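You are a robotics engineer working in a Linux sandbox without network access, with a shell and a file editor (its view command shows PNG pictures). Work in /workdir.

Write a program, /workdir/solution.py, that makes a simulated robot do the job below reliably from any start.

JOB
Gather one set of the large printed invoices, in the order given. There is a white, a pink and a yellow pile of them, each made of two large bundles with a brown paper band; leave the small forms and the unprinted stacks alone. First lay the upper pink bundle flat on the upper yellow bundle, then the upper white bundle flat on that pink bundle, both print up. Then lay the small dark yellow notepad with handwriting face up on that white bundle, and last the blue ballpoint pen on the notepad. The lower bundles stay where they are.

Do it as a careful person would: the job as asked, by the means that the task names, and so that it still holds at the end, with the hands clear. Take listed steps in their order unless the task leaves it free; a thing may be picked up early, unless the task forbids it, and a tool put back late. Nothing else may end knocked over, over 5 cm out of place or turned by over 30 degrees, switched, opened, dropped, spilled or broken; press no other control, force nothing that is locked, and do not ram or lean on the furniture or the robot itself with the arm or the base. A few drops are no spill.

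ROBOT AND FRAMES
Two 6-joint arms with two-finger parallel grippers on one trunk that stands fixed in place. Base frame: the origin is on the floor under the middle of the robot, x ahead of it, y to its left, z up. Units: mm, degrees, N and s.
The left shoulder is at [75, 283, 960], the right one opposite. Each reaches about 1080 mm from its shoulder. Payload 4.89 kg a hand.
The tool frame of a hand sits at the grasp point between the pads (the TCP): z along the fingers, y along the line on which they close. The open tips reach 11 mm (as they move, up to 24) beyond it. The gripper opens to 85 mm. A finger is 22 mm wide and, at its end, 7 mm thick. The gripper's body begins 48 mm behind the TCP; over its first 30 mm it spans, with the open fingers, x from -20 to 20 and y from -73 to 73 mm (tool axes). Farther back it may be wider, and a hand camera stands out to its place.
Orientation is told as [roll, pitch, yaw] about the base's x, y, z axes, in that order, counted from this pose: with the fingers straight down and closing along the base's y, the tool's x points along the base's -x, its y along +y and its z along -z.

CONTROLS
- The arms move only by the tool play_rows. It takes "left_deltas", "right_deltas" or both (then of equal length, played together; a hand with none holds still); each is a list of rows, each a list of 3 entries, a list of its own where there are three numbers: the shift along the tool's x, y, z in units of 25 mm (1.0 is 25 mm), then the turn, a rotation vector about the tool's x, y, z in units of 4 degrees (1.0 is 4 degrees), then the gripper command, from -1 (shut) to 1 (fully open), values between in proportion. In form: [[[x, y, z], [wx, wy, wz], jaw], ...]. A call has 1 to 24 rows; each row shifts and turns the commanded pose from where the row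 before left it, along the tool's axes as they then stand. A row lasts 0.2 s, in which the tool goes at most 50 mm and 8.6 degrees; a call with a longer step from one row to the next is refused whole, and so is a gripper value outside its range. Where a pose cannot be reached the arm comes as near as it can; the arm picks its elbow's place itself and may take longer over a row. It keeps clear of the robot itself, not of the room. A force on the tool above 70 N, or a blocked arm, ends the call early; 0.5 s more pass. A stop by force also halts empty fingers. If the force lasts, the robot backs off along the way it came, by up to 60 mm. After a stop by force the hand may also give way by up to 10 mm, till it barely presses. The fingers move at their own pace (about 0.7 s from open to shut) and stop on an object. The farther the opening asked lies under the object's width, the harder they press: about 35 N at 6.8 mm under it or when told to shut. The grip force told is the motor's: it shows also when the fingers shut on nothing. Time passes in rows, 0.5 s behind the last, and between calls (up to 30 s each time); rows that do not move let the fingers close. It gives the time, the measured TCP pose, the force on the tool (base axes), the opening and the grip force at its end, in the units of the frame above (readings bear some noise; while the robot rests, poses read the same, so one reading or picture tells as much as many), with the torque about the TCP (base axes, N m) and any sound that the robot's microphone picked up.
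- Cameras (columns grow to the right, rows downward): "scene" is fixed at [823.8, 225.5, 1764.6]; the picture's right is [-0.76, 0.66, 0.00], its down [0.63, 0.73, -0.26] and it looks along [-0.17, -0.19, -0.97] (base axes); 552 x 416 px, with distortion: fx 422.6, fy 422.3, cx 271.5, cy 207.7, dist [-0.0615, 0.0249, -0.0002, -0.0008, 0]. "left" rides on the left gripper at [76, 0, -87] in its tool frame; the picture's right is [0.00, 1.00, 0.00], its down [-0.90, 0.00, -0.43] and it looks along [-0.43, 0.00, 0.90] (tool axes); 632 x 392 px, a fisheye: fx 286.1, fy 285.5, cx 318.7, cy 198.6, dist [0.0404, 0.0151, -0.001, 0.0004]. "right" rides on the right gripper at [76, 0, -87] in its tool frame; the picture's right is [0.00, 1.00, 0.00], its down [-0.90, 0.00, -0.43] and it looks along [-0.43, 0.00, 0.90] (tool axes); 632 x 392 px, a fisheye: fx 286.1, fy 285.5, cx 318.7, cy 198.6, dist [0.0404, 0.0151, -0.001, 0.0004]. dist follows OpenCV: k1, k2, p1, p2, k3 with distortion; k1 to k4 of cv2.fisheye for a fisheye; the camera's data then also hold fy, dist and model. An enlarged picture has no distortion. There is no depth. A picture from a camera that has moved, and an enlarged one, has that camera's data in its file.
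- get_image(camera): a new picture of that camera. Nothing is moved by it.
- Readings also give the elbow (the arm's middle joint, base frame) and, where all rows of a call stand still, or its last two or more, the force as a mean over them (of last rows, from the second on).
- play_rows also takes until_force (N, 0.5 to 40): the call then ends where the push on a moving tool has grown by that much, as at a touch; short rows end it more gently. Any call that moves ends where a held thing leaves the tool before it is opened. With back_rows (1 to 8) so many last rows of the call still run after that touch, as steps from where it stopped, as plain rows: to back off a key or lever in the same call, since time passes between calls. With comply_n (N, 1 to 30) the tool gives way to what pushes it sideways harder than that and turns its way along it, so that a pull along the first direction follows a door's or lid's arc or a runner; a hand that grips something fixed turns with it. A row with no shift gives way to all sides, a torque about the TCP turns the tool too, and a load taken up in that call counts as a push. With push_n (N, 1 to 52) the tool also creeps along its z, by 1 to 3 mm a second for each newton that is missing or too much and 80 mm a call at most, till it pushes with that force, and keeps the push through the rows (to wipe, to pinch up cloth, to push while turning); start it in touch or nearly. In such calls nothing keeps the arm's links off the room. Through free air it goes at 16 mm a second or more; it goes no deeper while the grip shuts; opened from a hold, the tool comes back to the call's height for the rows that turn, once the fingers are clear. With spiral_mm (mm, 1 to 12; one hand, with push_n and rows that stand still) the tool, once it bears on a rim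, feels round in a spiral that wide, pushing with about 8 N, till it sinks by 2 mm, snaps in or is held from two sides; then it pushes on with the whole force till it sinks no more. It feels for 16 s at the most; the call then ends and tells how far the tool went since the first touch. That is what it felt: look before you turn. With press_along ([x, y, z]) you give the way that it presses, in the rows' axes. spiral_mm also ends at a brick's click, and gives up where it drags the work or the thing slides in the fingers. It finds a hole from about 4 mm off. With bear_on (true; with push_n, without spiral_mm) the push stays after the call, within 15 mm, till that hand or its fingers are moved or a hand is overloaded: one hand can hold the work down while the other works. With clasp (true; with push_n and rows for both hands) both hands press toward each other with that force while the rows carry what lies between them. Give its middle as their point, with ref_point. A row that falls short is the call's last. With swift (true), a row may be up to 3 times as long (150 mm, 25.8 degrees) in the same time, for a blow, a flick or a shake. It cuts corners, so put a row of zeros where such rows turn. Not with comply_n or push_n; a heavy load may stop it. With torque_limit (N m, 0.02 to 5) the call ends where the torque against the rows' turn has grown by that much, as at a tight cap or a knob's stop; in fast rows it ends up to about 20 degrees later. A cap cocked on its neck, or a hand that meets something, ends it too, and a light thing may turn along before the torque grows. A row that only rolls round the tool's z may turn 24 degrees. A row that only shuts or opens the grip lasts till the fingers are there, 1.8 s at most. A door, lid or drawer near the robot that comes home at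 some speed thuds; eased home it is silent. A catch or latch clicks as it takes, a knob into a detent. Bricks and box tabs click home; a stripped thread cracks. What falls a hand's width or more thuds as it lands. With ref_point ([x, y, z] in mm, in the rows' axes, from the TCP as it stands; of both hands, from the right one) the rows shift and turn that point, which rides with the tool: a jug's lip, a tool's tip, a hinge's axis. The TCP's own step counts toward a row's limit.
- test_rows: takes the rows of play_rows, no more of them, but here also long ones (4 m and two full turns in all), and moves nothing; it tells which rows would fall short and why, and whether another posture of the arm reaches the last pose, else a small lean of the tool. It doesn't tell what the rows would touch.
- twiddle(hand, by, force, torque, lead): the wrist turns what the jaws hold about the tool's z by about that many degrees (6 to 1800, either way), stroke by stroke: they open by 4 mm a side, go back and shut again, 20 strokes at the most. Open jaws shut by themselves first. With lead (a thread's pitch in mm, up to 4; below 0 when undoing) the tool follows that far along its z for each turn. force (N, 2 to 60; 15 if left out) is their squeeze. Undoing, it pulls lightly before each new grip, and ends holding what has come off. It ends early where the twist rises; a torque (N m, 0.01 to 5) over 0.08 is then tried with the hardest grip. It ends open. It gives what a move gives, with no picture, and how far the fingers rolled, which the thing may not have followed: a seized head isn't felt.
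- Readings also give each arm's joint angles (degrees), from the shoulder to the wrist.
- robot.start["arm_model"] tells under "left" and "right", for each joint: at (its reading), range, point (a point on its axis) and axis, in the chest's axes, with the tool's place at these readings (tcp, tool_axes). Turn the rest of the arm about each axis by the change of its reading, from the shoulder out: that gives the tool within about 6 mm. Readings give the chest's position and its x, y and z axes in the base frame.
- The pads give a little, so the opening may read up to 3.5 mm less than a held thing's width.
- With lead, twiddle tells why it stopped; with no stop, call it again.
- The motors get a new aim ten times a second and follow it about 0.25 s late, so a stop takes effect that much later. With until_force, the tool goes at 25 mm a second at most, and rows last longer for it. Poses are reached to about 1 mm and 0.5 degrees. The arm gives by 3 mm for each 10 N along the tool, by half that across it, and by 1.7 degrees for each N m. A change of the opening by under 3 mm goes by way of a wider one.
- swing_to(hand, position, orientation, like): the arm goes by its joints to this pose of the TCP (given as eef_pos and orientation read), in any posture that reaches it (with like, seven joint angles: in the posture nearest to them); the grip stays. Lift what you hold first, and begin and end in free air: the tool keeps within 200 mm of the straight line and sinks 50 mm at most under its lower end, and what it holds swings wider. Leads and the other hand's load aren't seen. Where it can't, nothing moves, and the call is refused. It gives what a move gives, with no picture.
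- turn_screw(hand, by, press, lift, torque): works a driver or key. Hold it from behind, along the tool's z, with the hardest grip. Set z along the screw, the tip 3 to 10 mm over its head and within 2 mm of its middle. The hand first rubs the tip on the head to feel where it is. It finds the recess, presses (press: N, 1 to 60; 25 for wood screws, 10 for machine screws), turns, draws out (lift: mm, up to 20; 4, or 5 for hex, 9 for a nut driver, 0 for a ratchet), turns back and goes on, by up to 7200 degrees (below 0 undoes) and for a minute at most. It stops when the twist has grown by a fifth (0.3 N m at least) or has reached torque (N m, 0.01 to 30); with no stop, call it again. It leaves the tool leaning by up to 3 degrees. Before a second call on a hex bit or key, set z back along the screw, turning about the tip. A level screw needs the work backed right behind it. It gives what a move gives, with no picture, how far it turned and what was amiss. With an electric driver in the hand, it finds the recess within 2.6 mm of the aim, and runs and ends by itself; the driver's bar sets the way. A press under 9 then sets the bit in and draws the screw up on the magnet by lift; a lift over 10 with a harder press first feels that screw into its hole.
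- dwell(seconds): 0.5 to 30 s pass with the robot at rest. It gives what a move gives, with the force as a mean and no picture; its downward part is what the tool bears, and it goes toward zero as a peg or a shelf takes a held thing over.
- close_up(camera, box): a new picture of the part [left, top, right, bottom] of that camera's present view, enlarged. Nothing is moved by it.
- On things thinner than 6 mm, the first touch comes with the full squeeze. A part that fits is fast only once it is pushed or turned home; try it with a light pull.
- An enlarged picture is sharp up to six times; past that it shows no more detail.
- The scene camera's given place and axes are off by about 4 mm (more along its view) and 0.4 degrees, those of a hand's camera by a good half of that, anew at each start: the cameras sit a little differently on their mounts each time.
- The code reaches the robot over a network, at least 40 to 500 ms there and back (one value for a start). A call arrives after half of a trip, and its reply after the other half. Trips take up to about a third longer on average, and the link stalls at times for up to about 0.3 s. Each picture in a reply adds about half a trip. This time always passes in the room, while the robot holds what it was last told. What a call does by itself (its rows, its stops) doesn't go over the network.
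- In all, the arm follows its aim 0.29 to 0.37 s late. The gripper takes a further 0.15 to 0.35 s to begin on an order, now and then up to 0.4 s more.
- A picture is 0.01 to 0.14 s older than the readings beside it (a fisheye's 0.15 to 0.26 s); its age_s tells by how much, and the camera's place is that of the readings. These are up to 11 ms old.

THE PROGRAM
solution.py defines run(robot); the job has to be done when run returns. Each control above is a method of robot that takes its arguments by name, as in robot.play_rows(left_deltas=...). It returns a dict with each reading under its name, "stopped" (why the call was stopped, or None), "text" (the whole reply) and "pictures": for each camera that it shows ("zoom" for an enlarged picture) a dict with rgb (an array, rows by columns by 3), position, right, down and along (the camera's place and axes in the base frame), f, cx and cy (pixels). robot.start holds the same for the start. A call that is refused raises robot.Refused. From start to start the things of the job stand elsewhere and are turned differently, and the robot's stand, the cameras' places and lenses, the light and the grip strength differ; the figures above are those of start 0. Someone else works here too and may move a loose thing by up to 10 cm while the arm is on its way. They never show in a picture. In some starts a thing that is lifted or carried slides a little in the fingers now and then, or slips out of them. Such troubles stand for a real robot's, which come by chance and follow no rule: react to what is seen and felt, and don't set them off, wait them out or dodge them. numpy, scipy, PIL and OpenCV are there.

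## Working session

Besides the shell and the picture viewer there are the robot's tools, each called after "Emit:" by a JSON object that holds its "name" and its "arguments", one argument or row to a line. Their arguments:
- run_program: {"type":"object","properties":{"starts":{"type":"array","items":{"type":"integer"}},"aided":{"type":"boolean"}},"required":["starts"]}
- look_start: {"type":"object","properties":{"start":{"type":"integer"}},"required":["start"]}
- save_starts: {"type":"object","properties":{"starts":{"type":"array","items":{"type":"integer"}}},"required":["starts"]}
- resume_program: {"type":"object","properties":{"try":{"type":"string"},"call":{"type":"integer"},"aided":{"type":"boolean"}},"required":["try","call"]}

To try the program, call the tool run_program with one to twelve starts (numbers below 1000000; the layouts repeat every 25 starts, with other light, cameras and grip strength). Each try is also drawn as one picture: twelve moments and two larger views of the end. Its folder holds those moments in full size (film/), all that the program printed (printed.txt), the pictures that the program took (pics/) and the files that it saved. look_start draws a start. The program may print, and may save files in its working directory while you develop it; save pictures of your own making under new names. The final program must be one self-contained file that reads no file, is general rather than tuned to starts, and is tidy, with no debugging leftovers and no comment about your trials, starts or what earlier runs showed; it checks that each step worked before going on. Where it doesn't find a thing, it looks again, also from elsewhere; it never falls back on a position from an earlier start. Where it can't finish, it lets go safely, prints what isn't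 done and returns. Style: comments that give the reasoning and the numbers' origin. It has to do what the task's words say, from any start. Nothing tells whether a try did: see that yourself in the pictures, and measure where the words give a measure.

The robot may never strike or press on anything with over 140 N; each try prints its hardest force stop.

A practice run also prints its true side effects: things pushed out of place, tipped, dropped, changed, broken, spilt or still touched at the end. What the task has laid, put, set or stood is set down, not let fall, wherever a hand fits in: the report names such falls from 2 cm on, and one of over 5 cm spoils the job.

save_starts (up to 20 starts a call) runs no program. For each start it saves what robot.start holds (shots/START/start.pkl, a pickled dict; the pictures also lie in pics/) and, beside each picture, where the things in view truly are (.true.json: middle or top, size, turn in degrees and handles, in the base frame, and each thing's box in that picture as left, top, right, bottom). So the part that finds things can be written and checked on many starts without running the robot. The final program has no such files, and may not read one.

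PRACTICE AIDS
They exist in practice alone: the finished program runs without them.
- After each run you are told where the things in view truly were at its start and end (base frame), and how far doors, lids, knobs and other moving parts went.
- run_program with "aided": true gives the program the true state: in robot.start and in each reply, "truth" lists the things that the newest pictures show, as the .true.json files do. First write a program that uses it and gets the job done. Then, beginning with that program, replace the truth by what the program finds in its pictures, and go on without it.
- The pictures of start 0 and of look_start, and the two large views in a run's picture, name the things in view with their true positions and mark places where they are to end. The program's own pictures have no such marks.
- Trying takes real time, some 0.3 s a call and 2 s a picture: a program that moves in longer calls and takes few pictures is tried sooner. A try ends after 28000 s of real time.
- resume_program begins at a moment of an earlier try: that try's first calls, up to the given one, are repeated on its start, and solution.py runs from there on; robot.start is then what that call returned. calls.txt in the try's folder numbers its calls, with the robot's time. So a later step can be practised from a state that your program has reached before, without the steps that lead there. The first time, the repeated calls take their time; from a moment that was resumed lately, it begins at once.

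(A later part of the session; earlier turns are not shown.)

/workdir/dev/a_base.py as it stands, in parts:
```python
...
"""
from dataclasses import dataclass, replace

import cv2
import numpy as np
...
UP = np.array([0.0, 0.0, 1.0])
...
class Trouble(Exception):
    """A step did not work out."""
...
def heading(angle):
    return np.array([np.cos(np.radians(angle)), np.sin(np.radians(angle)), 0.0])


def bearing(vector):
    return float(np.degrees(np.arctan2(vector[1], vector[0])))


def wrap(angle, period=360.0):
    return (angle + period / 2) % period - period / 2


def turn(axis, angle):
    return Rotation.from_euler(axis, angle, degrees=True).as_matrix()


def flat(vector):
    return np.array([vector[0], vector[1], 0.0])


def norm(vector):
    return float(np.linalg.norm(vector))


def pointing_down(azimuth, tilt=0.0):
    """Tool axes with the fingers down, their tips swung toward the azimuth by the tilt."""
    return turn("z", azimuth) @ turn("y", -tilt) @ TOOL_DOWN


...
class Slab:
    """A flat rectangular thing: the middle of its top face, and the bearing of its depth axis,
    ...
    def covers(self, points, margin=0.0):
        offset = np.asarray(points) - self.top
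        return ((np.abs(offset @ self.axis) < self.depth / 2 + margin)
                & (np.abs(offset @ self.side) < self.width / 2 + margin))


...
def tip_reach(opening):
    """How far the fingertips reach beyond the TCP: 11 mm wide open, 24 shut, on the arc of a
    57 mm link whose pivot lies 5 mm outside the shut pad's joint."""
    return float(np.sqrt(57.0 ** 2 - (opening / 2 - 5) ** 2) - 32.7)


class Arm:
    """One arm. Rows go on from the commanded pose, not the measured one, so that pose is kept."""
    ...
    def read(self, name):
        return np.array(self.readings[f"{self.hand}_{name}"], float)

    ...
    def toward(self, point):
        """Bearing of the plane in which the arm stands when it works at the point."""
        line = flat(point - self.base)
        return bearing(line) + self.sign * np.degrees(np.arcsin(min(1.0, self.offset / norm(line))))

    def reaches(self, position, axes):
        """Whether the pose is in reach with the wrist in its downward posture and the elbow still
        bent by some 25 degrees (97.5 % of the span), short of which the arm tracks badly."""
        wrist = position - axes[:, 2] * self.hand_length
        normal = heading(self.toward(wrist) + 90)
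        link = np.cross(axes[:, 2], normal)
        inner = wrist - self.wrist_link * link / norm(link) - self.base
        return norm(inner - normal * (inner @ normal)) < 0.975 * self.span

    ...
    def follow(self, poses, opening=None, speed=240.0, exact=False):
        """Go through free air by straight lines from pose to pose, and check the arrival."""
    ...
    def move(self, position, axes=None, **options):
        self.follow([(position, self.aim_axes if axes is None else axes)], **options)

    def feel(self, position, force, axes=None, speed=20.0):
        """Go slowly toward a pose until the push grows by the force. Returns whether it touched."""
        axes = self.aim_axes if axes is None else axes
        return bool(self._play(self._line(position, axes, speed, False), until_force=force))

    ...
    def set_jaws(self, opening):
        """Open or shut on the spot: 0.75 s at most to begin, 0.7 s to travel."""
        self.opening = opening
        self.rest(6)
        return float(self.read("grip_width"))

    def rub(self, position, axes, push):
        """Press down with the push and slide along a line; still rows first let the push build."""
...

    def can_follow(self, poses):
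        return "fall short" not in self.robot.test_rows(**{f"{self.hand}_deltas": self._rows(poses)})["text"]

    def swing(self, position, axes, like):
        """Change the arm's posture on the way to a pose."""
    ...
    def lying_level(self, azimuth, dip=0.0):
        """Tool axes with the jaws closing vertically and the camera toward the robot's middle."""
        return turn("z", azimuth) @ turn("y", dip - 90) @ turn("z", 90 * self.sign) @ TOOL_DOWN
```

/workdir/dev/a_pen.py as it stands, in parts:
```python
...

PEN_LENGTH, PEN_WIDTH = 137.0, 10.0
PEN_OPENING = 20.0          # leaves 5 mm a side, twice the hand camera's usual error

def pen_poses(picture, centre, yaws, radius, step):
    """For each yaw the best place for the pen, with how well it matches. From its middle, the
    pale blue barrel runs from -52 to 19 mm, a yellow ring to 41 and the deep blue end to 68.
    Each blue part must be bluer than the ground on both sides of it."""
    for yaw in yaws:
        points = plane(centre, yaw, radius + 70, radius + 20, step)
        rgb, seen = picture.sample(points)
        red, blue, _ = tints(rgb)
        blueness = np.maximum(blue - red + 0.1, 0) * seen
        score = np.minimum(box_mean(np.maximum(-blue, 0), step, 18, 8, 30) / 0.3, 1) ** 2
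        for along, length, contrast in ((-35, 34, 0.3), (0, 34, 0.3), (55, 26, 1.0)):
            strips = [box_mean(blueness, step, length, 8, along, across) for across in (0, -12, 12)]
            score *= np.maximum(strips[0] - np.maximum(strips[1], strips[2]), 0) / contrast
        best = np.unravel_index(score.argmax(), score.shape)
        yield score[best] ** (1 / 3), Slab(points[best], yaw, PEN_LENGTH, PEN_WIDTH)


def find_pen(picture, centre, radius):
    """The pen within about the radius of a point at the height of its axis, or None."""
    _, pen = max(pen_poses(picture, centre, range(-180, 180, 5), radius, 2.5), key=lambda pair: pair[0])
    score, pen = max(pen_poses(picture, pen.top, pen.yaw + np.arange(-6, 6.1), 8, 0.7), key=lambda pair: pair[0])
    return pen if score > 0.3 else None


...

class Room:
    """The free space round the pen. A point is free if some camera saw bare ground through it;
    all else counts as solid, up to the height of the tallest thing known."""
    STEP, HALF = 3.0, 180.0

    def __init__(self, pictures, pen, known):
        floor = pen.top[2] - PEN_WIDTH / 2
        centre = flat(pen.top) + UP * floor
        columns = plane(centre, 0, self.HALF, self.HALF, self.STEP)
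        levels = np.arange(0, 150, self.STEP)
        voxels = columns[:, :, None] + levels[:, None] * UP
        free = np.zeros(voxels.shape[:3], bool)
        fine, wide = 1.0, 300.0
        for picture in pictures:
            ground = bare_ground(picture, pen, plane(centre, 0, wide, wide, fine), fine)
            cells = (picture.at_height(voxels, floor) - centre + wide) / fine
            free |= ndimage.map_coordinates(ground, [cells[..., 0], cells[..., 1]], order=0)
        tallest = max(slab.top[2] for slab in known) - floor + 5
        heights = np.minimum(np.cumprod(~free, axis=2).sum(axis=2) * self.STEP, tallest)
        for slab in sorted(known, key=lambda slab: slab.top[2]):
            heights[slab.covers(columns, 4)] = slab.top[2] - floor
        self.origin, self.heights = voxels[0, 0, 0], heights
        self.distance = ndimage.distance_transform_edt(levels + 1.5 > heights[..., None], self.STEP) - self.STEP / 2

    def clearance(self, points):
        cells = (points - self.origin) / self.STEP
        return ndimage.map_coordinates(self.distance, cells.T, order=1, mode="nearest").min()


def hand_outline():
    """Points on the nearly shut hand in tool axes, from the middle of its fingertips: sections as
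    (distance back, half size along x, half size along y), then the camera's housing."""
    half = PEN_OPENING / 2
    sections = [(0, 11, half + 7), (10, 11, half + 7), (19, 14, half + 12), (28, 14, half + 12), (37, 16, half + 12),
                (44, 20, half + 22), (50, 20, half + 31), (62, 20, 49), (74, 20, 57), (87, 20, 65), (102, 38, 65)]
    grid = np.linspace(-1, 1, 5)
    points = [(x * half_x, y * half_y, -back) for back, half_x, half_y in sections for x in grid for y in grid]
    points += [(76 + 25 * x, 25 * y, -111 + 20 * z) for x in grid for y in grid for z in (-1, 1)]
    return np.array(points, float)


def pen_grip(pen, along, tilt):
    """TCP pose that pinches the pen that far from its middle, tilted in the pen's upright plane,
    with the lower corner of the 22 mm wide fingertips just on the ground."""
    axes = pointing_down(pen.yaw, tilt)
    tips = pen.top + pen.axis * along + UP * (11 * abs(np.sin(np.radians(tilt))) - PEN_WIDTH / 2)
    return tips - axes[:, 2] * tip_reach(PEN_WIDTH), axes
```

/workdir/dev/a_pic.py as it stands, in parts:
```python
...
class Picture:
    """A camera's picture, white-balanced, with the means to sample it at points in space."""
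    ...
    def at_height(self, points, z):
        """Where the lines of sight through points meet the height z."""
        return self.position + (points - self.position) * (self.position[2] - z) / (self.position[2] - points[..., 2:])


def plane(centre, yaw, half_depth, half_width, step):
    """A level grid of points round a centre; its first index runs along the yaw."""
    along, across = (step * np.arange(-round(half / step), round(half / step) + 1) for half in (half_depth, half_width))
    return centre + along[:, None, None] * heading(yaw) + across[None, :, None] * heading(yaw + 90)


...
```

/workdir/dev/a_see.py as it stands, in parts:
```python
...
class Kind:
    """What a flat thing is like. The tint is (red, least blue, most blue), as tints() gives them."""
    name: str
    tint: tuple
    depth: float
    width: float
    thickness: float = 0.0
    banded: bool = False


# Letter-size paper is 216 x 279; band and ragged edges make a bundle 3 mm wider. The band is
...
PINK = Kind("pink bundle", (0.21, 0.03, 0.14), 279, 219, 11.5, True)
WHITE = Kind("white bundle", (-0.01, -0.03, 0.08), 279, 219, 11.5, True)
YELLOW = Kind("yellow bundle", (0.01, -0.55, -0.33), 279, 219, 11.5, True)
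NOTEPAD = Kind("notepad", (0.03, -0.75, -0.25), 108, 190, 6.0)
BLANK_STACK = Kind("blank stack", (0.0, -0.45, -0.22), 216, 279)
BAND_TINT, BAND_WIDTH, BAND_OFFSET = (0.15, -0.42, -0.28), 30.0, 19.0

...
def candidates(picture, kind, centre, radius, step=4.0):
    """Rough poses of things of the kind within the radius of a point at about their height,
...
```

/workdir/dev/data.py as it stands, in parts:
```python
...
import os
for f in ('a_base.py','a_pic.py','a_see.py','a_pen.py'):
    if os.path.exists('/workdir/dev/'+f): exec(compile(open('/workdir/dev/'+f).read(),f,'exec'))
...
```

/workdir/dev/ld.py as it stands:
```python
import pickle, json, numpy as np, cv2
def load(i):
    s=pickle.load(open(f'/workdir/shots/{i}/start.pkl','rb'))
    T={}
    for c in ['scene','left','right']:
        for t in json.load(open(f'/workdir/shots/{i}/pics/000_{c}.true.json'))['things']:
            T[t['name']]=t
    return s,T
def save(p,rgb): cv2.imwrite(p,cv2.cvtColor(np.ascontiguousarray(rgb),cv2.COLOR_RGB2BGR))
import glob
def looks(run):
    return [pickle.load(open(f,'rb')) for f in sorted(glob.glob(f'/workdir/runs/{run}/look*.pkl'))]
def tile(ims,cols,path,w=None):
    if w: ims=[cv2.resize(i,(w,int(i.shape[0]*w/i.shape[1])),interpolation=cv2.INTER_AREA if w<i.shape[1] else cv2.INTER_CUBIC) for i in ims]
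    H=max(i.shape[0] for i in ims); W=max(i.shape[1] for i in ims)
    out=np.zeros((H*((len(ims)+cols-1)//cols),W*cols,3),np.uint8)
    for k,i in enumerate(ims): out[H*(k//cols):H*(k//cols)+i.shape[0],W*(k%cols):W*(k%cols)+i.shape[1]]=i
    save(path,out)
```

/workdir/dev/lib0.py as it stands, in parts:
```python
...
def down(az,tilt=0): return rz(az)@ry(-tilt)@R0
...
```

```bash
cd /workdir/dev && python - <<'E'
s=open('a_see.py').read()
s=s.replace('''    thickness: float = 0.0
    banded: bool = False
''','''    thickness: float = 0.0
    banded: bool = False
    least_edge: float = 0.35    # edge strength (see fit_edges) under which a fit is some other thing
''')
s=s.replace('''108, 190, 6.0)''','''108, 190, 6.0, least_edge=0.54)''')
s=s.replace('''216, 279)
''','''216, 279, least_edge=0.3)
''')
s+='''

def find_slabs(picture, kind, centre, radius, height_doubt=55):
    """The things of the kind within the radius of a point, the most convincing first."""
    fits = [(match, *fit_edges(picture, kind, rough, height_doubt))
            for match, rough in candidates(picture, kind, centre, radius)[:4] if match > 0.5]
    fits = sorted((fit for fit in fits if fit[1] > kind.least_edge), key=lambda fit: -fit[0] * fit[1])
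    return [replace(slab, yaw=wrap(slab.yaw, 180)) for _, _, slab in fits]
'''
open('a_see.py','w').write(s)

s=open('a_pen.py').read()
s=s.replace('''PEN_LENGTH, PEN_WIDTH = 137.0, 10.0
''','''PEN = Kind("pen", (), 137, 10, 10)      # its slab is the level plane through its axis
''').replace('Slab(points[best], yaw, PEN_LENGTH, PEN_WIDTH)','Slab(points[best], yaw, PEN.depth, PEN.width)').replace('PEN_WIDTH / 2','PEN.thickness / 2').replace('tip_reach(PEN_WIDTH)','tip_reach(PEN.width)')
s=s.replace('''        self.origin, self.heights = voxels[0, 0, 0], heights
        self.distance = ndimage.distance_transform_edt(levels + 1.5 > heights[..., None], self.STEP) - self.STEP / 2

    def clearance(self, points):
        cells = (points - self.origin) / self.STEP
        return ndimage.map_coordinates(self.distance, cells.T, order=1, mode="nearest").min()
''','''        solid = levels + self.STEP / 2 < heights[..., None]
        self.origin = voxels[0, 0, 0]
        self.distance = (ndimage.distance_transform_edt(~solid, self.STEP)
                         - ndimage.distance_transform_edt(solid, self.STEP))

    def crowding(self, position, axes):
        """How tight the room is for the hand: each of its sections adds 1 where it touches
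        something, a tenth at 12 mm from it, and steeply more where it reaches into it."""
        points = position + axes[:, 2] * tip_reach(PEN.width) + HAND @ axes.T
        cells = np.moveaxis(points - self.origin, -1, 0) / self.STEP
        gaps = ndimage.map_coordinates(self.distance, cells, order=1, mode="nearest").min(axis=1)
        return float(np.exp(-gaps / 5).sum())
''')
a=s.index('def hand_outline'); b=s.index('def pen_grip')
s=s[:a]+s[b:]
s=s.replace('''class Room:''','''# The nearly shut hand in tool axes, from the middle of its fingertips, as level sections of 7 x 7
# points: (x of the middle, distance back, half size along x and y). The last is the camera.
HAND = np.array([[(middle + x * half_x, y * half_y, -back) for x in np.linspace(-1, 1, 7) for y in np.linspace(-1, 1, 7)]
                 for middle, back, half_x, half_y in
                 [(0, 0, 11, 17), (0, 19, 14, 22), (0, 37, 16, 22), (0, 50, 20, 41), (0, 62, 20, 49),
                  (0, 74, 20, 57), (0, 87, 20, 65), (0, 102, 38, 65), (76, 95, 25, 25)]])


class Room:''')
open('a_pen.py','w').write(s)

s=open('a_base.py').read()
s=s.replace('''    def reaches(self''','''    def roll(self, position, axes):
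        """How far a hand that points down is turned out of the arm's plane."""
        return wrap(bearing(axes[:, 1]) - 90 - self.toward(position))

    def reaches(self''')
s=s.replace('''        bent by some 25 degrees (97.5 % of the span), short of which the arm tracks badly."""''','''        bent by some 25 degrees (97.5 % of the span), short of which the arm tracks badly. The
        last joint turns 175 degrees either way."""''')
s=s.replace('''        return norm(inner - normal * (inner @ normal)) < 0.975 * self.span''','''        return norm(inner - normal * (inner @ normal)) < 0.975 * self.span and abs(self.roll(position, axes)) < 155''')
open('a_base.py','w').write(s)
E
cat > a_job.py <<'E'


# ---------------------------------------------------------------- the job

WORK_HEIGHT = 800.0         # first guess for the top of things on a desk; the fits find the true height
TRAVEL_HEIGHT = 930.0       # a TCP this high clears the stacks of paper with a hand's width to spare
WORK_MIDDLE = np.array([780.0, 0.0, WORK_HEIGHT])
ATTEMPTS = 5
LEVEL_POSTURE = [0, 10, 0, 110, 90, -90, -90]       # wrist flipped, so that it stays above the table
DOWN_POSTURE = [0, 10, 0, 90, 100, 90, 0]
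SET_STAND_OFF = 34.0        # TCP before a pile's edge at setting down: 24 mm of finger and 10 to spare


@dataclass(frozen=True)
class Handling:
    """How a flat thing is slid and pinched."""
    view: float         # camera distance at which it fills the part of the picture above the fingers
    push: float         # fingertip push that drags it but not what lies under it
    spread: float       # opening for sliding: wide enough to steer it, narrow enough to stay on it
    press_at: float     # how far behind its middle to press, so that it cannot tip over the edge
    jut: float          # how far it is slid out; its middle stays well behind the edge
    stand_off: float    # TCP before that edge at the pinch, to keep the lower finger off what is below
    opening: float      # opening on the way in
    dips: tuple         # nose-down angles on the way in; they keep the wrist off the robot's stand
    headroom: float     # carrying height over the place where it goes


BUNDLE_WAY = Handling(view=450, push=12, spread=85, press_at=0, jut=78, stand_off=44, opening=50,
                      dips=(28, 20), headroom=14)
# The notepad is fetched from behind the piles, so the whole level hand must pass over them.
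NOTEPAD_WAY = Handling(view=330, push=6, spread=50, press_at=15, jut=40, stand_off=37, opening=24,
                       dips=(0, 0), headroom=65)


def handling(kind):
    return BUNDLE_WAY if kind.banded else NOTEPAD_WAY


class Job:
    def __init__(self, robot):
        self.robot = robot
        readings = dict(robot.start)
        self.arms = [Arm(robot, readings, hand) for hand in ("left", "right")]
        self.guide, self.carrier = self.arms
        self.picture = None     # the newest picture from a hand
        self.places = {}        # where each thing was last seen, felt or put
        self.piles = {}         # each pile as it stood at first
        self.left_behind = []   # lower bundles that have come to light; they look like the upper ones
        self.supports = []      # the flat things that others can lie on, with their heights

    # ------------------------------------------------------------ moving about

    def travel(self, arm, position, axes, height=TRAVEL_HEIGHT, **options):
        """Go to a pose up, over and down."""
        height = max(height, min(arm.aim[2], position[2]))
        stops = []
        if norm(flat(position - arm.aim)) > 30 or norm(axes - arm.aim_axes) > 0.3:
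            if arm.aim[2] < height - 1:
                stops.append((flat(arm.aim) + UP * height, arm.aim_axes))
            twist = arm.roll(position, axes) - arm.roll(arm.aim, arm.aim_axes)
            if not arm.is_level and abs(twist) > 130:       # the short way round may pass the joint's limit
                middle = flat(arm.aim + position) / 2 + UP * height
                middle -= heading(arm.toward(middle)) * max(0, norm(flat(middle - arm.base)) - 650)
                stops.append((middle, turn("z", twist / 2 + arm.toward(middle) - arm.toward(arm.aim)) @ arm.aim_axes))
            if position[2] < height - 1:
                stops.append((flat(position) + UP * height, axes))
        arm.follow(stops + [(position, axes)], **options)

    def park(self, arm):
        """Straight ahead of its shoulder an arm is least in the other one's way."""
        position = arm.base + np.array([500.0, -60.0 * arm.sign, 150.0])
        self.travel(arm, position, arm.lying_level(0, 45) if arm.is_level else pointing_down(0))

    def set_posture(self, arm, level):
        self.park(arm)
        if arm.is_level != level:
            arm.swing(arm.aim, arm.lying_level(0, 45) if level else pointing_down(0),
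                      LEVEL_POSTURE if level else DOWN_POSTURE)
            arm.is_level = level

    def withdraw(self):
        """After a mishap: set down what a hand still holds, let go and get clear."""
        for arm in self.arms:
            try:
                if arm.opening == 0:
                    if arm.read("grip_width") > 2:
                        arm.feel(arm.aim - UP * 130, 5.0)
                    arm.set_jaws(30.0)
                if arm.is_level and arm.aim[2] < TRAVEL_HEIGHT - 20:
                    azimuth = bearing(arm.aim_axes[:, 2])
                    arm.move(arm.aim - heading(azimuth) * 50, arm.lying_level(azimuth, 28), speed=60)
            except Trouble as trouble:
                print(trouble)
            try:
                arm.move(flat(arm.aim) + UP * max(arm.aim[2], TRAVEL_HEIGHT), speed=100)
                self.park(arm)
            except Trouble as trouble:
                print(trouble)

    # ------------------------------------------------------------ looking

    def snap(self, camera):
        return Picture(self.robot.get_image(camera=camera)["pictures"][camera], camera != "scene")

    def look(self, point, distance, roll=0.0):
        """Picture a point with the guide's camera, from as nearly above as the arm's reach allows.
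        The point is put 10 degrees off the tool's axis, midway between the fingers and the
        picture's upper edge."""
        arm = self.guide
        for tilt in range(0, 60, 5):
            axes = pointing_down(arm.toward(point), tilt) @ turn("z", roll)
            position = point - axes @ (turn("y", -10) @ UP * distance + CAMERA_ON_HAND)
            if arm.reaches(position, axes):
                break
        self.travel(arm, position, axes, height=min(TRAVEL_HEIGHT, position[2]), opening=85.0)
        self.picture = self.snap(arm.hand)
        return self.picture

    def spot(self, picture, kind, centre, radius):
        """The thing near a point in one picture, or None."""
        if kind is PEN:
            pen = find_pen(picture, flat(centre) + UP * self.pen_height(centre), radius)
            return pen and replace(pen, top=picture.at_height(pen.top, self.pen_height(pen.top)))
        for slab in find_slabs(picture, kind, centre, radius):
            if not any(norm(flat(slab.top - lower.top)) < 20 and slab.top[2] < lower.top[2] + 7
                       for lower in self.left_behind):
                return slab
        return None

    def places_to_look(self, kind):
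        """Points to look at, each with a roll of the hand: where the thing was last, also from two
        other sides (glare and what hides it change), where the scene camera sees it, then all
        over the desk."""
        last = self.places.get(kind)
        if last:
            yield from ((last.top, roll) for roll in (0, 60, -60))
        self.park(self.guide)
        rough = self.spot(self.snap("scene"), kind, WORK_MIDDLE, 600)
        if rough:
            yield from ((rough.top, roll) for roll in (0, 60))
        for roll in (0, 70):
            for y in (130, -130, 390, -390):
                for x in (130, -100):
                    yield WORK_MIDDLE + np.array([x, y, 0]), roll

    def locate(self, kind):
        """Find the thing with the guide's camera, with a second look if it was off the middle."""
        distance = handling(kind).view
        for point, roll in self.places_to_look(kind):
            try:
                found = self.spot(self.look(point, distance, roll), kind, point, 190)
                if found and norm(found.top - point) > 55:
                    found = self.spot(self.look(found.top, distance, roll), kind, found.top, 130)
            except Trouble as trouble:
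                print(trouble)
                continue
            if found:
                self.places[kind] = found
                return found
        raise Trouble(f"the {kind.name} is nowhere to be seen")

    def survey(self):
        """Find the three piles and share out the work between the arms."""
        first_picture = Picture(self.robot.start["pictures"]["scene"], False)
        for arm in self.arms:
            self.park(arm)
        for kind in (WHITE, YELLOW, PINK):
            self.places[kind] = self.piles[kind] = (self.spot(first_picture, kind, WORK_MIDDLE, 600)
                                                    or self.locate(kind))
        # A level hand cannot work close to its own shoulder, so the farther arm carries.
        if self.piles[WHITE].top[1] + self.piles[YELLOW].top[1] < 0:
            self.park(self.guide)
            self.guide, self.carrier = self.carrier, self.guide
        self.set_posture(self.carrier, level=True)
        for kind in (WHITE, PINK, YELLOW):
            # The scene camera is good to 20 mm. Beyond that, the upper bundle has been moved since
            # and no longer tells where its pile is.
            if norm(flat(self.locate(kind).top - self.piles[kind].top)) < 30:
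                self.piles[kind] = self.places[kind]
            else:
                self.piles[kind] = self.piles[kind].at_height(self.places[kind].top[2])

    # ------------------------------------------------------------ bundles and notepad

    def slide(self, kind, slab, goal):
        """Drag the thing to the goal with two fingertips. Returns the height of its top, as felt."""
        arm, way = self.guide, handling(kind)
        start = slab.top + slab.axis * way.press_at
        end = flat(goal.top) + UP * start[2] + goal.axis * way.press_at
        end += (end - start) * 3 / max(norm(end - start), 10)       # the arm's give costs 3 mm
        for tilt in range(0, 50, 5):
            axes = pointing_down(arm.toward(start), tilt)
            # A tilted finger, 22 mm wide, touches with a corner.
            offset = UP * 11 * np.sin(np.radians(tilt)) - axes[:, 2] * tip_reach(way.spread)
            if all(arm.reaches(point + offset + UP * up, axes) for point in (start, end) for up in (0, 170)):
                break
        self.travel(arm, start + offset + UP * 18, axes, opening=way.spread, exact=True)
        if not arm.feel(start + offset - UP * 16, 3.0):
            raise Trouble(f"the fingers did not meet the {kind.name}")
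        height = (arm.position - offset)[2]
        arm.aim = flat(start + offset) + UP * arm.position[2]
        twist = turn("z", wrap(goal.yaw - slab.yaw, 180))
        arm.rub(flat(end + twist @ offset) + UP * arm.aim[2], twist @ axes, way.push)
        self.places[kind] = goal.at_height(height)
        arm.move(arm.aim + UP * 25, speed=100)
        return height

    def support_of(self, kind, slab):
        """What the thing lies on, over whose front edge it can be made to jut out."""
        if kind is NOTEPAD:
            for stack in find_slabs(self.picture, BLANK_STACK, slab.top - UP * kind.thickness, 190, 0):
                if stack.covers(slab.top):
                    return stack
        pile = min(self.piles.values(), key=lambda pile: norm(flat(pile.top - slab.top)))
        if not pile.covers(slab.top, 50 if kind.banded else 0):
            raise Trouble(f"the {kind.name} lies where no finger can get under it")
        return pile

    def slide_out(self, kind, slab):
        """Make the thing jut out toward the robot. Returns it, and how far it juts out."""
        way, support = handling(kind), self.support_of(kind, slab)
        for _ in range(4):
            # Square to the edge, and with its middle well within the support's width.
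            aside = np.clip((slab.top - support.top) @ support.side, 30 - support.width / 2, support.width / 2 - 30)
            top = support.front + support.side * aside + support.axis * (kind.depth / 2 - way.jut)
            height = self.slide(kind, slab, replace(slab, top=top, yaw=support.yaw))
            slab = self.locate(kind).at_height(height)
            jut = (support.front - slab.front) @ support.axis
            if abs(jut - way.jut) < 0.12 * way.jut and abs(wrap(slab.yaw - support.yaw, 180)) < 4:
                lower = support.at_height(height - kind.thickness)
                if not any(other.covers(lower.top) for other in self.supports):
                    self.supports.append(lower)
                    self.left_behind += [lower] * kind.banded
                return slab, jut
        raise Trouble(f"the {kind.name} does not slide out")

    def way_in(self, grip, yaw, slant, depth, dips):
        """Three poses of the level hand, from clear of an edge to a grip that deep behind it."""
        arm, azimuth = self.carrier, yaw + slant
        back = heading(azimuth) / np.cos(np.radians(slant))
        # The tips reach 24 mm beyond the TCP; a dipped hand draws the upper one back less.
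        clear = depth + (24 if dips[0] else 40)
        return [(grip - back * clear, arm.lying_level(azimuth, dips[0])),
                (grip - back * 8, arm.lying_level(azimuth, dips[1])), (grip, arm.lying_level(azimuth))]

    def check_hold(self, arm, kind):
        """The pads give by up to 3.5 mm."""
        if not kind.thickness - 3.5 < arm.read("grip_width") < kind.thickness + 4:
            raise Trouble(f"the {kind.name} is not in the hand")

    def carry(self, kind, slab, jut, target):
        """Pinch the part that juts out, and set the thing down on the target, jutting out again."""
        arm, way = self.carrier, handling(kind)
        depth = jut - way.stand_off
        grip = slab.front + slab.axis * depth - UP * kind.thickness / 2
        release = target.front - target.axis * SET_STAND_OFF + UP * kind.thickness / 2
        height = max(grip[2] + (14 if kind.banded else 25), release[2] + way.headroom)
        self.park(self.guide)
        # Coming in a little from the arm's own side keeps the wrist away from its singular pose.
        for slant in -arm.sign * np.array([15, 0, 25, -10]):
            inward = self.way_in(grip, slab.yaw, slant, depth, way.dips)
            outward = self.way_in(release, target.yaw, slant, depth, BUNDLE_WAY.dips)[::-1]
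            above = [(flat(position) + UP * z, axes) for (position, axes), z in
                     ((inward[0], TRAVEL_HEIGHT), (inward[2], height), (outward[0], height), (outward[2], TRAVEL_HEIGHT))]
            if arm.can_follow(above[:1] + inward + above[1:3] + outward + above[3:]):
                break
        else:
            raise Trouble(f"the level hand has no way to carry the {kind.name}")

        self.travel(arm, *inward[0], opening=way.opening, exact=True)
        if arm.feel(inward[1][0], 6.0, inward[1][1], speed=25) or arm.feel(grip, 6.0, inward[2][1], speed=25):
            if norm(arm.position - grip) > 6:
                raise Trouble(f"something is in the way at the {kind.name}")
            arm.move(flat(arm.aim - slab.axis * 2) + UP * grip[2], inward[2][1], speed=25)
        arm.set_jaws(0.0)
        self.check_hold(arm, kind)
        try:
            arm.move(*above[1], speed=40, exact=True)
            arm.move(*above[2], speed=100)
            arm.move(release + UP * 8, speed=40, exact=True)
            self.check_hold(arm, kind)
            if not arm.feel(release - UP * 14, 5.0, speed=12):
                raise Trouble(f"there is nothing under the {kind.name} to set it on")
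        finally:
            yaw = bearing(arm.axes[:, 2]) - slant
            top = arm.position + heading(yaw) * (kind.depth / 2 - depth) + UP * kind.thickness / 2
            self.places[kind] = replace(slab, top=top, yaw=yaw)
        arm.set_jaws(30.0)
        lift = UP * (arm.aim[2] - release[2])
        arm.follow([(position + lift, axes) for position, axes in outward[1:]], opening=50.0, speed=60)
        self.park(arm)

    def slide_home(self, kind, slab, target):
        """Square the thing on the target. Returns it as it lies in the end."""
        height = slab.top[2]
        for _ in range(4):
            if norm(flat(slab.top - target.top)) < 5 and abs(wrap(slab.yaw - target.yaw, 180)) < 2.5:
                break
            height = self.slide(kind, slab, replace(slab, top=target.top, yaw=target.yaw))
            slab = self.locate(kind)
        if norm(flat(slab.top - target.top)) > 15 or abs(height - kind.thickness - target.top[2]) > 8:
            raise Trouble(f"the {kind.name} does not lie flat and square")
        return slab.at_height(height)

    def lay_flat(self, kind, under):
        target = self.places[under]
        slab = self.locate(kind)
        if not target.covers(slab.top):
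            self.carry(kind, *self.slide_out(kind, slab), target)
            slab = self.locate(kind)
        self.places[kind] = self.slide_home(kind, slab, target)
        self.supports.append(self.places[kind])

    # ------------------------------------------------------------ the pen

    def pen_height(self, point):
        """Height of the axis of a pen that lies at the point."""
        table = np.mean([lower.top[2] for lower in self.left_behind]) - PINK.thickness
        return max([table] + [slab.top[2] for slab in self.supports if slab.covers(point)]) + PEN.thickness / 2

    def inspect_pen(self):
        """Look from three sides. That shows the room round the pen, and the errors of the camera's
        mount, which turn with the hand, largely cancel in the mean."""
        pen = self.locate(PEN)
        pictures, sightings = [self.picture], [pen]
        for roll in (-80, 80):
            pictures.append(self.look(pen.top, 250, roll))
            sightings.append(self.spot(self.picture, PEN, pen.top, 30))
        sightings = [seen for seen in sightings if seen and norm(seen.top - pen.top) < 10]
        pen = replace(pen, top=np.mean([seen.top for seen in sightings], axis=0),
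                      yaw=pen.yaw + np.mean([wrap(seen.yaw - pen.yaw, 180) for seen in sightings]))
        return pen, Room(pictures, pen, self.supports)

    def pen_release(self, along, tilt, notepad):
        """The pose that lays a pen so held on the notepad's middle, as nearly lengthwise as the
        arm reaches, or None."""
        for off in sorted(range(-180, 180, 10), key=lambda off: abs(wrap(off, 180))):
            pen = Slab(notepad.top + UP * PEN.thickness / 2, notepad.yaw + 90 + off, PEN.depth, PEN.width)
            position, axes = pen_grip(pen, along, tilt)
            if abs(wrap(off, 180)) <= 60 and all(self.guide.reaches(position + UP * up, axes) for up in (0, 70)):
                return position, axes
        return None

    def plan_pen_grip(self, pen, room, notepad):
        """The grip with the most room, and its release; near the middle if there is room anyway."""
        plans = []
        for end in (0, 180):
            for along in np.arange(-48, 49, 8):
                for tilt in np.arange(-40, 41, 5):
                    grip = pen_grip(replace(pen, yaw=pen.yaw + end), along, tilt)
                    if all(self.guide.reaches(grip[0] + UP * up, grip[1]) for up in (0, 120)):
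                        cost = room.crowding(*grip) + 0.003 * abs(along) + 0.002 * abs(tilt)
                        cost += sum(np.exp(-norm(grip[0] - blocked) / 12) for blocked in self.blocked_grips)
                        plans.append((cost, grip, along, tilt))
        for _, grip, along, tilt in sorted(plans, key=lambda plan: plan[0]):
            release = self.pen_release(along, tilt, notepad)
            if release:
                return grip, release
        raise Trouble("the hand cannot reach both the pen and the notepad")

    def pen_is_laid(self, pen, notepad):
        return notepad.covers(pen.top, -25) and notepad.covers([pen.front, 2 * pen.top - pen.front], 12).all()

    def lay_pen(self, _, under):
        notepad = self.places[under]
        # The pen goes in one hand all the way; take the arm whose longer reach is the shorter.
        ends = [notepad.top, self.locate(PEN).top]
        if self.pen_is_laid(self.places[PEN], notepad):
            return
        arm = min(self.arms, key=lambda arm: max(norm(flat(end - arm.base)) for end in ends))
        if arm is not self.guide:
            self.park(self.guide)
            self.guide, self.carrier = self.carrier, self.guide
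            self.set_posture(arm, level=False)
        pen, room = self.inspect_pen()
        (grip, axes), (release, release_axes) = self.plan_pen_grip(pen, room, notepad)

        # 30 mm over the tallest stack for the tips, which reach 24 mm beyond the TCP.
        height = max(slab.top[2] for slab in self.supports) + 54
        self.travel(arm, flat(grip) + UP * height, axes, height=height, opening=PEN_OPENING, exact=True)
        arm.feel(grip - UP * 5, 3.0, speed=25)
        if arm.position[2] > grip[2] + 4:
            self.blocked_grips.append(grip)
            raise Trouble("the fingers do not get down to the pen")
        arm.aim = flat(grip) + UP * (arm.position[2] + 1.0)        # just off the table, so that they can shut
        arm.set_jaws(0.0)
        self.check_hold(arm, PEN)
        try:
            arm.move(flat(grip) + UP * height, speed=60)
            self.travel(arm, release + UP * 10, release_axes, height=height, speed=130, exact=True)
            self.check_hold(arm, PEN)
            if not arm.feel(release - UP * 8, 2.5, speed=12):
                raise Trouble("there is nothing under the pen to set it on")
        finally:
            self.places[PEN] = replace(pen, top=flat(arm.position) + UP * self.pen_height(arm.position))
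        arm.aim = arm.aim + UP
        arm.set_jaws(30.0)
        arm.move(arm.aim + UP * 60, speed=60)
        if not self.pen_is_laid(self.locate(PEN), notepad):
            raise Trouble("the pen does not lie on the notepad")

    # ------------------------------------------------------------ all together

    def persist(self, action, *arguments):
        """Each step begins by looking, so after a mishap it can simply be begun again."""
        for attempt in range(ATTEMPTS):
            try:
                return action(*arguments)
            except Trouble as trouble:
                print(trouble)
                self.withdraw()
        raise Trouble(f"no success in {ATTEMPTS} attempts")


def run(robot):
    job = Job(robot)
    steps = [(job.lay_flat, PINK, YELLOW), (job.lay_flat, WHITE, PINK),
             (job.lay_flat, NOTEPAD, WHITE), (job.lay_pen, PEN, NOTEPAD)]
    try:
        job.persist(job.survey)
        while steps:
            job.persist(*steps[0])
            steps.pop(0)
        job.withdraw()
        print("The set is gathered.")
    except Trouble as trouble:
        print(f"Stopped: {trouble}. Not done:",
              "; ".join(f"{kind.name} on {under.name}" for _, kind, under in steps))
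E
sed -i 's/^        self.supports = \[\]      # the flat things that others can lie on, with their heights/&\n        self.blocked_grips = []  # grips on the pen at which the fingers met something/' a_job.py
sed -i 's/^TOOL_DOWN = .*/&\nCAMERA_ON_HAND = np.array([76.0, 0.0, -87.0])/' a_base.py
cat > z_log.py <<'E'


# ======== dev logging (not part of the final program)
import builtins, time as _time
np.set_printoptions(precision=1,suppress=True,linewidth=250)
_S={}
def _log(*a):
    with open('log.txt','a') as f: builtins.print('%.0f'%_S['rd']['clock'] if _S else '',*a,file=f)
def print(*a):
    _log('PRINT',*a); builtins.print(*a)
def _f(v):
    if isinstance(v,Slab): return 'S(%s %.1f)'%(v.top,v.yaw)
    if isinstance(v,Kind): return v.name
    if isinstance(v,Arm): return v.hand
    if isinstance(v,(tuple,list)): return '('+', '.join(_f(x) for x in v)+')'
    if isinstance(v,np.ndarray): return str(v) if v.ndim==1 else 'z%s'%(v[:,2].round(2).tolist())
    if isinstance(v,(float,np.floating)): return '%.1f'%v
    if isinstance(v,(Picture,Room)): return ''
    return str(v)
def _wrap(cls,name,extra=None):
    fn=getattr(cls,name)
    def w(self,*a,**k):
        try: r=fn(self,*a,**k)
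        except Trouble as e: _log(name,_f(a),'!!',e); raise
        _log(name,_f(a),'->',_f(r),extra(self) if extra else ''); return r
    setattr(cls,name,w)
_st=lambda A:'%s p%s F%s M%s w%.1f'%(A.hand,A.position,A.read('force'),A.read('moment').round(2).tolist(),A.read('grip_width'))
for _n in ('spot','slide','support_of','slide_out','carry','slide_home','inspect_pen','plan_pen_grip','withdraw'): _wrap(Job,_n)
_wrap(Job,'check_hold',lambda J:' | '.join(_st(A) for A in J.arms if A.opening==0))
for _n in ('feel','set_jaws','rub'): _wrap(Arm,_n,_st)
_init=Job.__init__
def _i(self,robot): _init(self,robot); _S['rd']=self.arms[0].readings
Job.__init__=_i
_fe=fit_edges
def fit_edges(*a):
    r=_fe(*a); _log('    fit',a[1].name,'%.2f'%r[0],_f(r[1])); return r
_pl=Arm._play
def _p(self,poses,**o):
    r=_pl(self,poses,**o)
    if r and 'until_force' not in o: _log('STOPPED',r,_st(self),self.readings['text'][:300])
    return r
Arm._play=_p
_pp=Job.plan_pen_grip
def _ppg(self,pen,room,n):
    r=_pp(self,pen,room,n); _log('crowding %.2f'%room.crowding(*r[0])); return r
Job.plan_pen_grip=_ppg
E
cat > mk.sh <<'E'
#!/bin/bash
# mk.sh [final]
cd /workdir/dev; cat a_base.py a_pic.py a_see.py a_pen.py a_job.py > ../solution.py; [ "$1" = final ] || cat z_log.py >> ../solution.py
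python -m py_compile ../solution.py && rm -rf ../__pycache__
E
./mk.sh
cat > v9.py <<'E'
exec(open('/workdir/solution.py').read().split('# ======== dev')[0])
from ld import *
np.set_printoptions(precision=1,suppress=True)
class R: pass
for i in (0,7,8,10,15,2):
    s,T=load(i); r=R(); r.start=s; J=Job(r); y=T['banded yellow invoice bundle 01257']; c=np.array(y['centre'],float); c[2]=812
    n=Slab(c,-6,108,190); A=J.guide
    print(i,c,A.base,[(t,[None if x is None else round(bearing(x[1][:,1])-90) for x in [J.pen_release(al,t,n) for al in (-40,0,40)]]) for t in (-40,-30,-20,-10,0,10,20,30,40)])
E
python v9.py
```

```text
0 [ 688. -263.  812.] [ 60.1 419.9 960.1] [(-40, [84, 84, 84]), (-30, [84, 84, 84]), (-20, [-266, 84, 84]), (-10, [None, -246, 84]), (0, [None, None, None]), (10, [-96, -66, None]), (20, [-96, -96, -86]), (30, [-96, -96, -96]), (40, [-96, -96, -96])]
7 [ 738. -313.  812.] [ 60.2 420.1 960. ] [(-40, [-256, -266, 84]), (-30, [None, -256, -266]), (-20, [None, None, -256]), (-10, [None, None, None]), (0, [None, None, None]), (10, [None, None, None]), (20, [-76, None, None]), (30, [-86, -76, None]), (40, [-96, -86, -76])]
8 [ 738. -263.  812.] [ 60.1 420.1 959.9] [(-40, [84, 84, 84]), (-30, [-256, 84, 84]), (-20, [None, -256, 84]), (-10, [None, None, -246]), (0, [None, None, None]), (10, [-66, None, None]), (20, [-96, -76, None]), (30, [-96, -96, -76]), (40, [-96, -96, -96])]
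10 [ 738. -213.  812.] [ 60.1 419.9 960. ] [(-40, [84, 84, 84]), (-30, [84, 84, 84]), (-20, [-256, 84, 84]), (-10, [None, -246, 84]), (0, [None, None, None]), (10, [-96, -66, None]), (20, [-96, -96, -76]), (30, [-96, -96, -96]), (40, [-96, -96, -96])]
15 [ 738. -213.  812.] [ 59.8 419.9 960. ] [(-40, [84, 84, 84]), (-30, [84, 84, 84]), (-20, [-256, 84, 84]), (-10, [None, -246, 84]), (0, [None, None, None]), (10, [-96, -66, None]), (20, [-96, -96, -76]), (30, [-96, -96, -96]), (40, [-96, -96, -96])]
2 [ 638. -313.  812.] [ 60.  419.9 959.9] [(-40, [84, 84, 84]), (-30, [84, 84, 84]), (-20, [-256, 84, 84]), (-10, [None, None, 84]), (0, [None, None, None]), (10, [-96, None, None]), (20, [-96, -96, -76]), (30, [-96, -96, -96]), (40, [-96, -96, -96])]
```

```bash
cd /workdir/dev && cat > v9.py <<'E'
exec(open('/workdir/solution.py').read().split('# ======== dev')[0])
from ld import *
np.set_printoptions(precision=1,suppress=True,linewidth=200)
class R: pass
def synth(pen,sh):
    room=Room.__new__(Room); c=flat(pen.top)+UP*760; cols=plane(c,0,180,180,3.); x,y=cols[...,0]-sh[0],cols[...,1]-sh[1]; h=np.zeros(x.shape)
    h[(x<840)&(y<355)]=12; h[(x>884)&(y<163)&(y>-120)]=84; h[np.hypot(x-922,y-262)<20]=30; h[(y>296)&(x>905)]=84; h[(x>1060)&(y>190)]=84
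    lv=np.arange(0,150,3.); solid=lv+1.5<h[...,None]; room.origin=cols[0,0]
    room.distance=ndimage.distance_transform_edt(~solid,3.)-ndimage.distance_transform_edt(solid,3.); return room
seen=set()
for i in range(25):
    s,T=load(i); r=R(); r.start=s; J=Job(r); y=T['banded yellow invoice bundle 01257']; c=np.array(y['centre'],float); c[2]=812
    if 'blue ballpoint pen' not in T: continue
    t=T['blue ballpoint pen']; key=(tuple(t['centre']),tuple(c))
    if key in seen: continue
    seen.add(key); sh=c[:2]-[688,-263]
    pen=Slab(np.array([*t['centre'][:2],765.]),t['yaw'],137,10); room=synth(pen,sh); n=Slab(c,-6,108,190)
    try:
        g,rel=J.plan_pen_grip(pen,room,n); tip=g[0]+g[1][:,2]*24
        print(i,sh,pen.top[:2]-sh,pen.yaw,'crowd %.2f'%room.crowding(*g),'off',(tip-pen.top)[:2],'z',g[1][:,2].round(2).tolist(),'roll %.0f %.0f'%(J.guide.roll(*g),J.guide.roll(*rel)))
    except Trouble as e: print(i,sh,pen.top[:2]-sh,pen.yaw,e)
A=J.guide; print(A.span,A.offset,A.wrist_link,A.hand_length)
for z in (790,860,910):
    print(z,[max(d for d in range(600,1200,5) if A.reaches(flat(A.base)+[d,0,z],pointing_down(A.toward(A.base+[d,0,0]),t))) for t in (0,10,20,30,40)])
E
python v9.py
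```

```text
0 [0. 0.] [877. 245.] -85.0 crowd 0.10 off [  2.1 -23.9] z [-0.01, 0.09, -1.0] roll -80 152
1 [0. 0.] [935. 219.] -2.0 crowd 0.13 off [-48.1   1.7] z [0.57, -0.02, -0.82] roll 3 -60
2 [-50. -50.] [929. 186.] 1.0 crowd 0.76 off [-48.2  -0.8] z [0.57, 0.01, -0.82] roll 12 -56
3 [ 0. 50.] [860. 177.] -90.0 crowd 0.62 off [ 0. 32.] z [0.0, 0.0, -1.0] roll -88 -61
4 [  0. -50.] [936. 201.] -8.0 crowd 0.11 off [-47.7   6.7] z [0.57, -0.08, -0.82] roll 1 -58
5 [0. 0.] [943. 213.] -3.0 crowd 0.26 off [-48.1   2.5] z [0.57, -0.03, -0.82] roll 2 -60
6 [-50.  50.] [873. 162.] -106.0 crowd 0.05 off [11.1 38.5] z [-0.09, -0.33, -0.94] roll 76 120
7 [ 50. -50.] [925. 184.] -180.0 crowd 0.50 off [-48.2   0. ] z [0.57, 0.0, -0.82] roll 10 -60
8 [50.  0.] [873. 256.] -90.0 crowd 0.52 off [  0.  -47.8] z [-0.0, -0.5, -0.87] roll 94 152
9 [0. 0.] [927. 184.] 178.0 crowd 0.53 off [-48.1   1.7] z [0.57, -0.02, -0.82] roll 5 -60
10 [50. 50.] [873. 162.] -106.0 crowd 30.68 off [13.2 46. ] z [0.09, 0.33, -0.94] roll -104 150
11 [50.  0.] [873. 163.] -105.0 the hand cannot reach both the pen and the notepad
12 [  0. -50.] [873. 163.] -105.0 crowd 0.04 off [10.4 38.7] z [-0.07, -0.25, -0.97] roll 84 133
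13 [ 0. 50.] [873. 162.] -106.0 crowd 0.05 off [11.1 38.5] z [-0.09, -0.33, -0.94] roll 76 118
14 [0. 0.] [873. 162.] -106.0 crowd 0.05 off [11.1 38.5] z [-0.09, -0.33, -0.94] roll 79 120
16 [50.  0.] [873. 162.] -106.0 the hand cannot reach both the pen and the notepad
17 [  0. -50.] [873. 162.] -106.0 crowd 0.05 off [11.1 38.5] z [-0.09, -0.33, -0.94] roll 83 123
817.054280760809 133.97933999999998 99.94554000000007 242.0
790 [900, 940, 980, 1010, 1035]
860 [890, 935, 975, 1010, 1035]
910 [880, 925, 965, 1005, 1030]
```

```bash
cd /workdir/dev && python - <<'E'
s=open('a_pen.py').read()
a=s.index('def pen_grip')
s=s[:a]+'''def pen_grip(pen, along, tilt, lean):
    """TCP pose that pinches the pen that far from its middle, tilted along the pen and leaning
    round it, with the lowest corner of the fingertips (22 mm wide, 24 across both) on the ground."""
    rolled = Rotation.from_rotvec(pen.axis * lean, degrees=True).as_matrix()
    axes = rolled @ pointing_down(pen.yaw, tilt)
    rise = 11 * abs(axes[2, 0]) + 12 * abs(axes[2, 1]) - PEN.thickness / 2
    tips = pen.top + pen.axis * along + rolled[:, 2] * rise / rolled[2, 2]
    return tips - axes[:, 2] * tip_reach(PEN.width), axes
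'''
open('a_pen.py','w').write(s)

s=open('a_base.py').read()
s=s.replace('abs(self.roll(position, axes)) < 155','abs(self.roll(position, axes)) < 145')
s=s.replace('''    def can_follow(self''','''    def route(self, origin, goal, height):
        """The poses that lead from one pose to another: up to the height, over, and down."""
        (start, start_axes), (end, end_axes) = origin, goal
        if norm(flat(end - start)) < 30 and norm(end_axes - start_axes) < 0.3:
            return [goal]
        height = max(height, min(start[2], end[2]))
        stops = [(flat(start) + UP * height, start_axes)] if start[2] < height - 1 else []
        twist = self.roll(*goal) - self.roll(*origin)
        if not self.is_level and abs(twist) > 130:
            # The short way round may pass the last joint's limit, so turn by halves. Halfway the
            # hand may lean any way, which is in reach up to some 700 mm from the shoulder.
            middle = flat(start + end) / 2 + UP * height
            middle -= heading(self.toward(middle)) * max(0.0, norm(flat(middle - self.base)) - 700)
            stops.append((middle, turn("z", twist / 2 + self.toward(middle) - self.toward(start)) @ start_axes))
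        if end[2] < height - 1:
            stops.append((flat(end) + UP * height, end_axes))
        return stops + [goal]

    def travel(self, position, axes, height=TRAVEL_HEIGHT, **options):
        self.follow(self.route((self.aim, self.aim_axes), (position, axes), height), **options)

    def can_follow(self''')
s=s.replace('''CAMERA_ON_HAND = np.array([76.0, 0.0, -87.0])
''','''CAMERA_ON_HAND = np.array([76.0, 0.0, -87.0])
WORK_MIDDLE = np.array([780.0, 0.0, 800.0])  # where both arms reach on a desk; pictures give the true heights
TRAVEL_HEIGHT = 930.0                        # a TCP this high clears stacks of paper on a desk
''')
open('a_base.py','w').write(s)

s=open('a_job.py').read()
a=s.index('    def travel(self'); b=s.index('    def park(self')
s=s[:a]+s[b:]
s=s.replace('self.travel(arm, ','arm.travel(')
a=s.index('WORK_HEIGHT = 800.0'); b=s.index('ATTEMPTS = 5')
s=s[:a]+s[b:]
a=s.index('    def pen_release'); b=s.index('    def pen_is_laid')
s=s[:a]+'''    def pen_release(self, along, tilt, notepad, height):
        """The pose that lays a pen so held on the notepad's middle, as nearly lengthwise as the
        arm reaches, or None."""
        for askew, lean, end in product((0, 10, -10, 20, -20, 30, -30, 40, -40), (0, 12, -12), (90, -90)):
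            pen = Slab(notepad.top + UP * PEN.thickness / 2, notepad.yaw + end + askew, PEN.depth, PEN.width)
            position, axes = pen_grip(pen, along, tilt, lean)
            if self.guide.reaches(flat(position) + UP * height, axes):
                return position, axes
        return None

    def plan_pen_grip(self, pen, room, notepad, height):
        """The grip with the most room, and its release. Where there is room anyway, an upright grip
        near the middle is preferred. Beyond a lean of 12 degrees the upper finger would no longer
        reach below the pen's widest part."""
        arm, plans = self.guide, []
        for end, along, tilt, lean in product((0, 180), range(-48, 49, 8), range(-40, 41, 5), (0, 6, -6, 12, -12)):
            position, axes = pen_grip(replace(pen, yaw=pen.yaw + end), along, tilt, lean)
            if arm.reaches(flat(position) + UP * height, axes):
                cost = room.crowding(position, axes) + 0.003 * abs(along) + 0.002 * abs(tilt) + 0.002 * lean ** 2
                cost += sum(np.exp(-norm(position - failed) / 12) for failed in self.failed_grips)
                plans.append((cost, (position, axes), along, tilt))
        for _, grip, along, tilt in sorted(plans, key=lambda plan: plan[0])[:200]:
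            release = self.pen_release(along, tilt, notepad, height)
            if release and arm.can_follow(arm.route((arm.aim, arm.aim_axes), grip, height)
                                          + arm.route(grip, release, height)):
                return grip, release
        raise Trouble("the hand cannot reach both the pen and the notepad")

'''+s[b:]
a=s.index('        pen, room = self.inspect_pen()'); b=s.index('        try:\n            arm.move(flat(grip) + UP * height, speed=60)')
s=s[:a]+'''        pen, room = self.inspect_pen()
        # 25 mm over the tallest stack for the tips, which reach 24 mm beyond the TCP.
        height = max(slab.top[2] for slab in self.supports) + 49
        (grip, axes), (release, release_axes) = self.plan_pen_grip(pen, room, notepad, height)
        self.failed_grips.append(grip)      # should the step be begun again, another grip is tried

        arm.travel(flat(grip) + UP * height, axes, height, opening=PEN_OPENING, exact=True)
        arm.feel(grip - UP * 5, 3.0, speed=25)
        if arm.position[2] > grip[2] + 5:
            raise Trouble("the fingers do not get down to the pen")
        # The lower finger of a leaning hand rises as it shuts by 5 mm; the hand follows it down.
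        arm.aim = flat(grip) + UP * (arm.position[2] - 5 * abs(axes[2, 1]))
        arm.set_jaws(0.0)
        self.check_hold(arm, PEN)
'''+s[b:]
s=s.replace("self.blocked_grips = []  # grips on the pen at which the fingers met something","self.failed_grips = []  # grips on the pen that have been tried")
s=s.replace("release_axes, height=height,","release_axes, height,").replace("height=min(TRAVEL_HEIGHT, position[2])","min(TRAVEL_HEIGHT, position[2])")
open('a_job.py','w').write(s)
s=open('a_base.py').read().replace('from dataclasses import dataclass, replace\n','from dataclasses import dataclass, replace\nfrom itertools import product\n'); open('a_base.py','w').write(s)
s=open('z_log.py').read().replace('def _ppg(self,pen,room,n):','def _ppg(self,pen,room,*n):').replace('_pp(self,pen,room,n)','_pp(self,pen,room,*n)'); open('z_log.py','w').write(s)
s=open('v9.py').read().replace('plan_pen_grip(pen,room,n)','plan_pen_grip(pen,room,n,888)').replace('class R: pass','class R: pass\nArm.can_follow=lambda s,p: True'); open('v9.py','w').write(s)
E
./mk.sh; time python v9.py
```

```text
0 [0. 0.] [877. 245.] -85.0 crowd 0.10 off [  2.1 -23.9] z [-0.01, 0.09, -1.0] roll -80 122
1 [0. 0.] [935. 219.] -2.0 crowd 0.13 off [-48.1   1.7] z [0.57, -0.02, -0.82] roll 3 -60
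2 [-50. -50.] [929. 186.] 1.0 crowd 0.64 off [-48.2  -0.5] z [0.57, -0.08, -0.81] roll 12 -56
3 [ 0. 50.] [860. 177.] -90.0 crowd 0.62 off [ 0. 32.] z [0.0, 0.0, -1.0] roll -88 -61
4 [  0. -50.] [936. 201.] -8.0 crowd 0.11 off [-47.7   6.7] z [0.57, -0.08, -0.82] roll 1 -58
5 [0. 0.] [943. 213.] -3.0 crowd 0.26 off [-48.1   2.5] z [0.57, -0.03, -0.82] roll 2 -60
6 [-50.  50.] [873. 162.] -106.0 crowd 0.05 off [11.1 38.5] z [-0.09, -0.33, -0.94] roll 76 120
7 [ 50. -50.] [925. 184.] -180.0 crowd 0.50 off [-48.2   0. ] z [0.57, 0.0, -0.82] roll 10 -60
8 [50.  0.] [873. 256.] -90.0 crowd 0.13 off [  0. -24.] z [-0.0, 0.09, -1.0] roll -86 120
9 [0. 0.] [927. 184.] 178.0 crowd 0.43 off [-48.1   2. ] z [0.57, -0.11, -0.81] roll 5 -60
10 [50. 50.] [873. 162.] -106.0 crowd 0.04 off [11.  38.6] z [0.0, -0.36, -0.93] roll 76 116
11 [50.  0.] [873. 163.] -105.0 crowd 0.03 off [10.4 38.7] z [0.03, -0.28, -0.96] roll 80 119
12 [  0. -50.] [873. 163.] -105.0 crowd 0.04 off [10.4 38.7] z [-0.07, -0.25, -0.97] roll 84 123
13 [ 0. 50.] [873. 162.] -106.0 crowd 0.05 off [11.1 38.5] z [-0.09, -0.33, -0.94] roll 76 118
14 [0. 0.] [873. 162.] -106.0 crowd 0.05 off [11.1 38.5] z [-0.09, -0.33, -0.94] roll 79 120
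16 [50.  0.] [873. 162.] -106.0 crowd 0.04 off [11.  38.6] z [0.0, -0.36, -0.93] roll 79 119
17 [  0. -50.] [873. 162.] -106.0 crowd 0.05 off [11.1 38.5] z [-0.09, -0.33, -0.94] roll 83 123
817.054280760809 133.97933999999998 99.94554000000007 242.0
790 [900, 940, 980, 1010, 1035]
860 [890, 935, 975, 1010, 1035]
910 [880, 925, 965, 1005, 1030]
real	0m10.500s
user	0m10.346s
sys	0m0.312s
```

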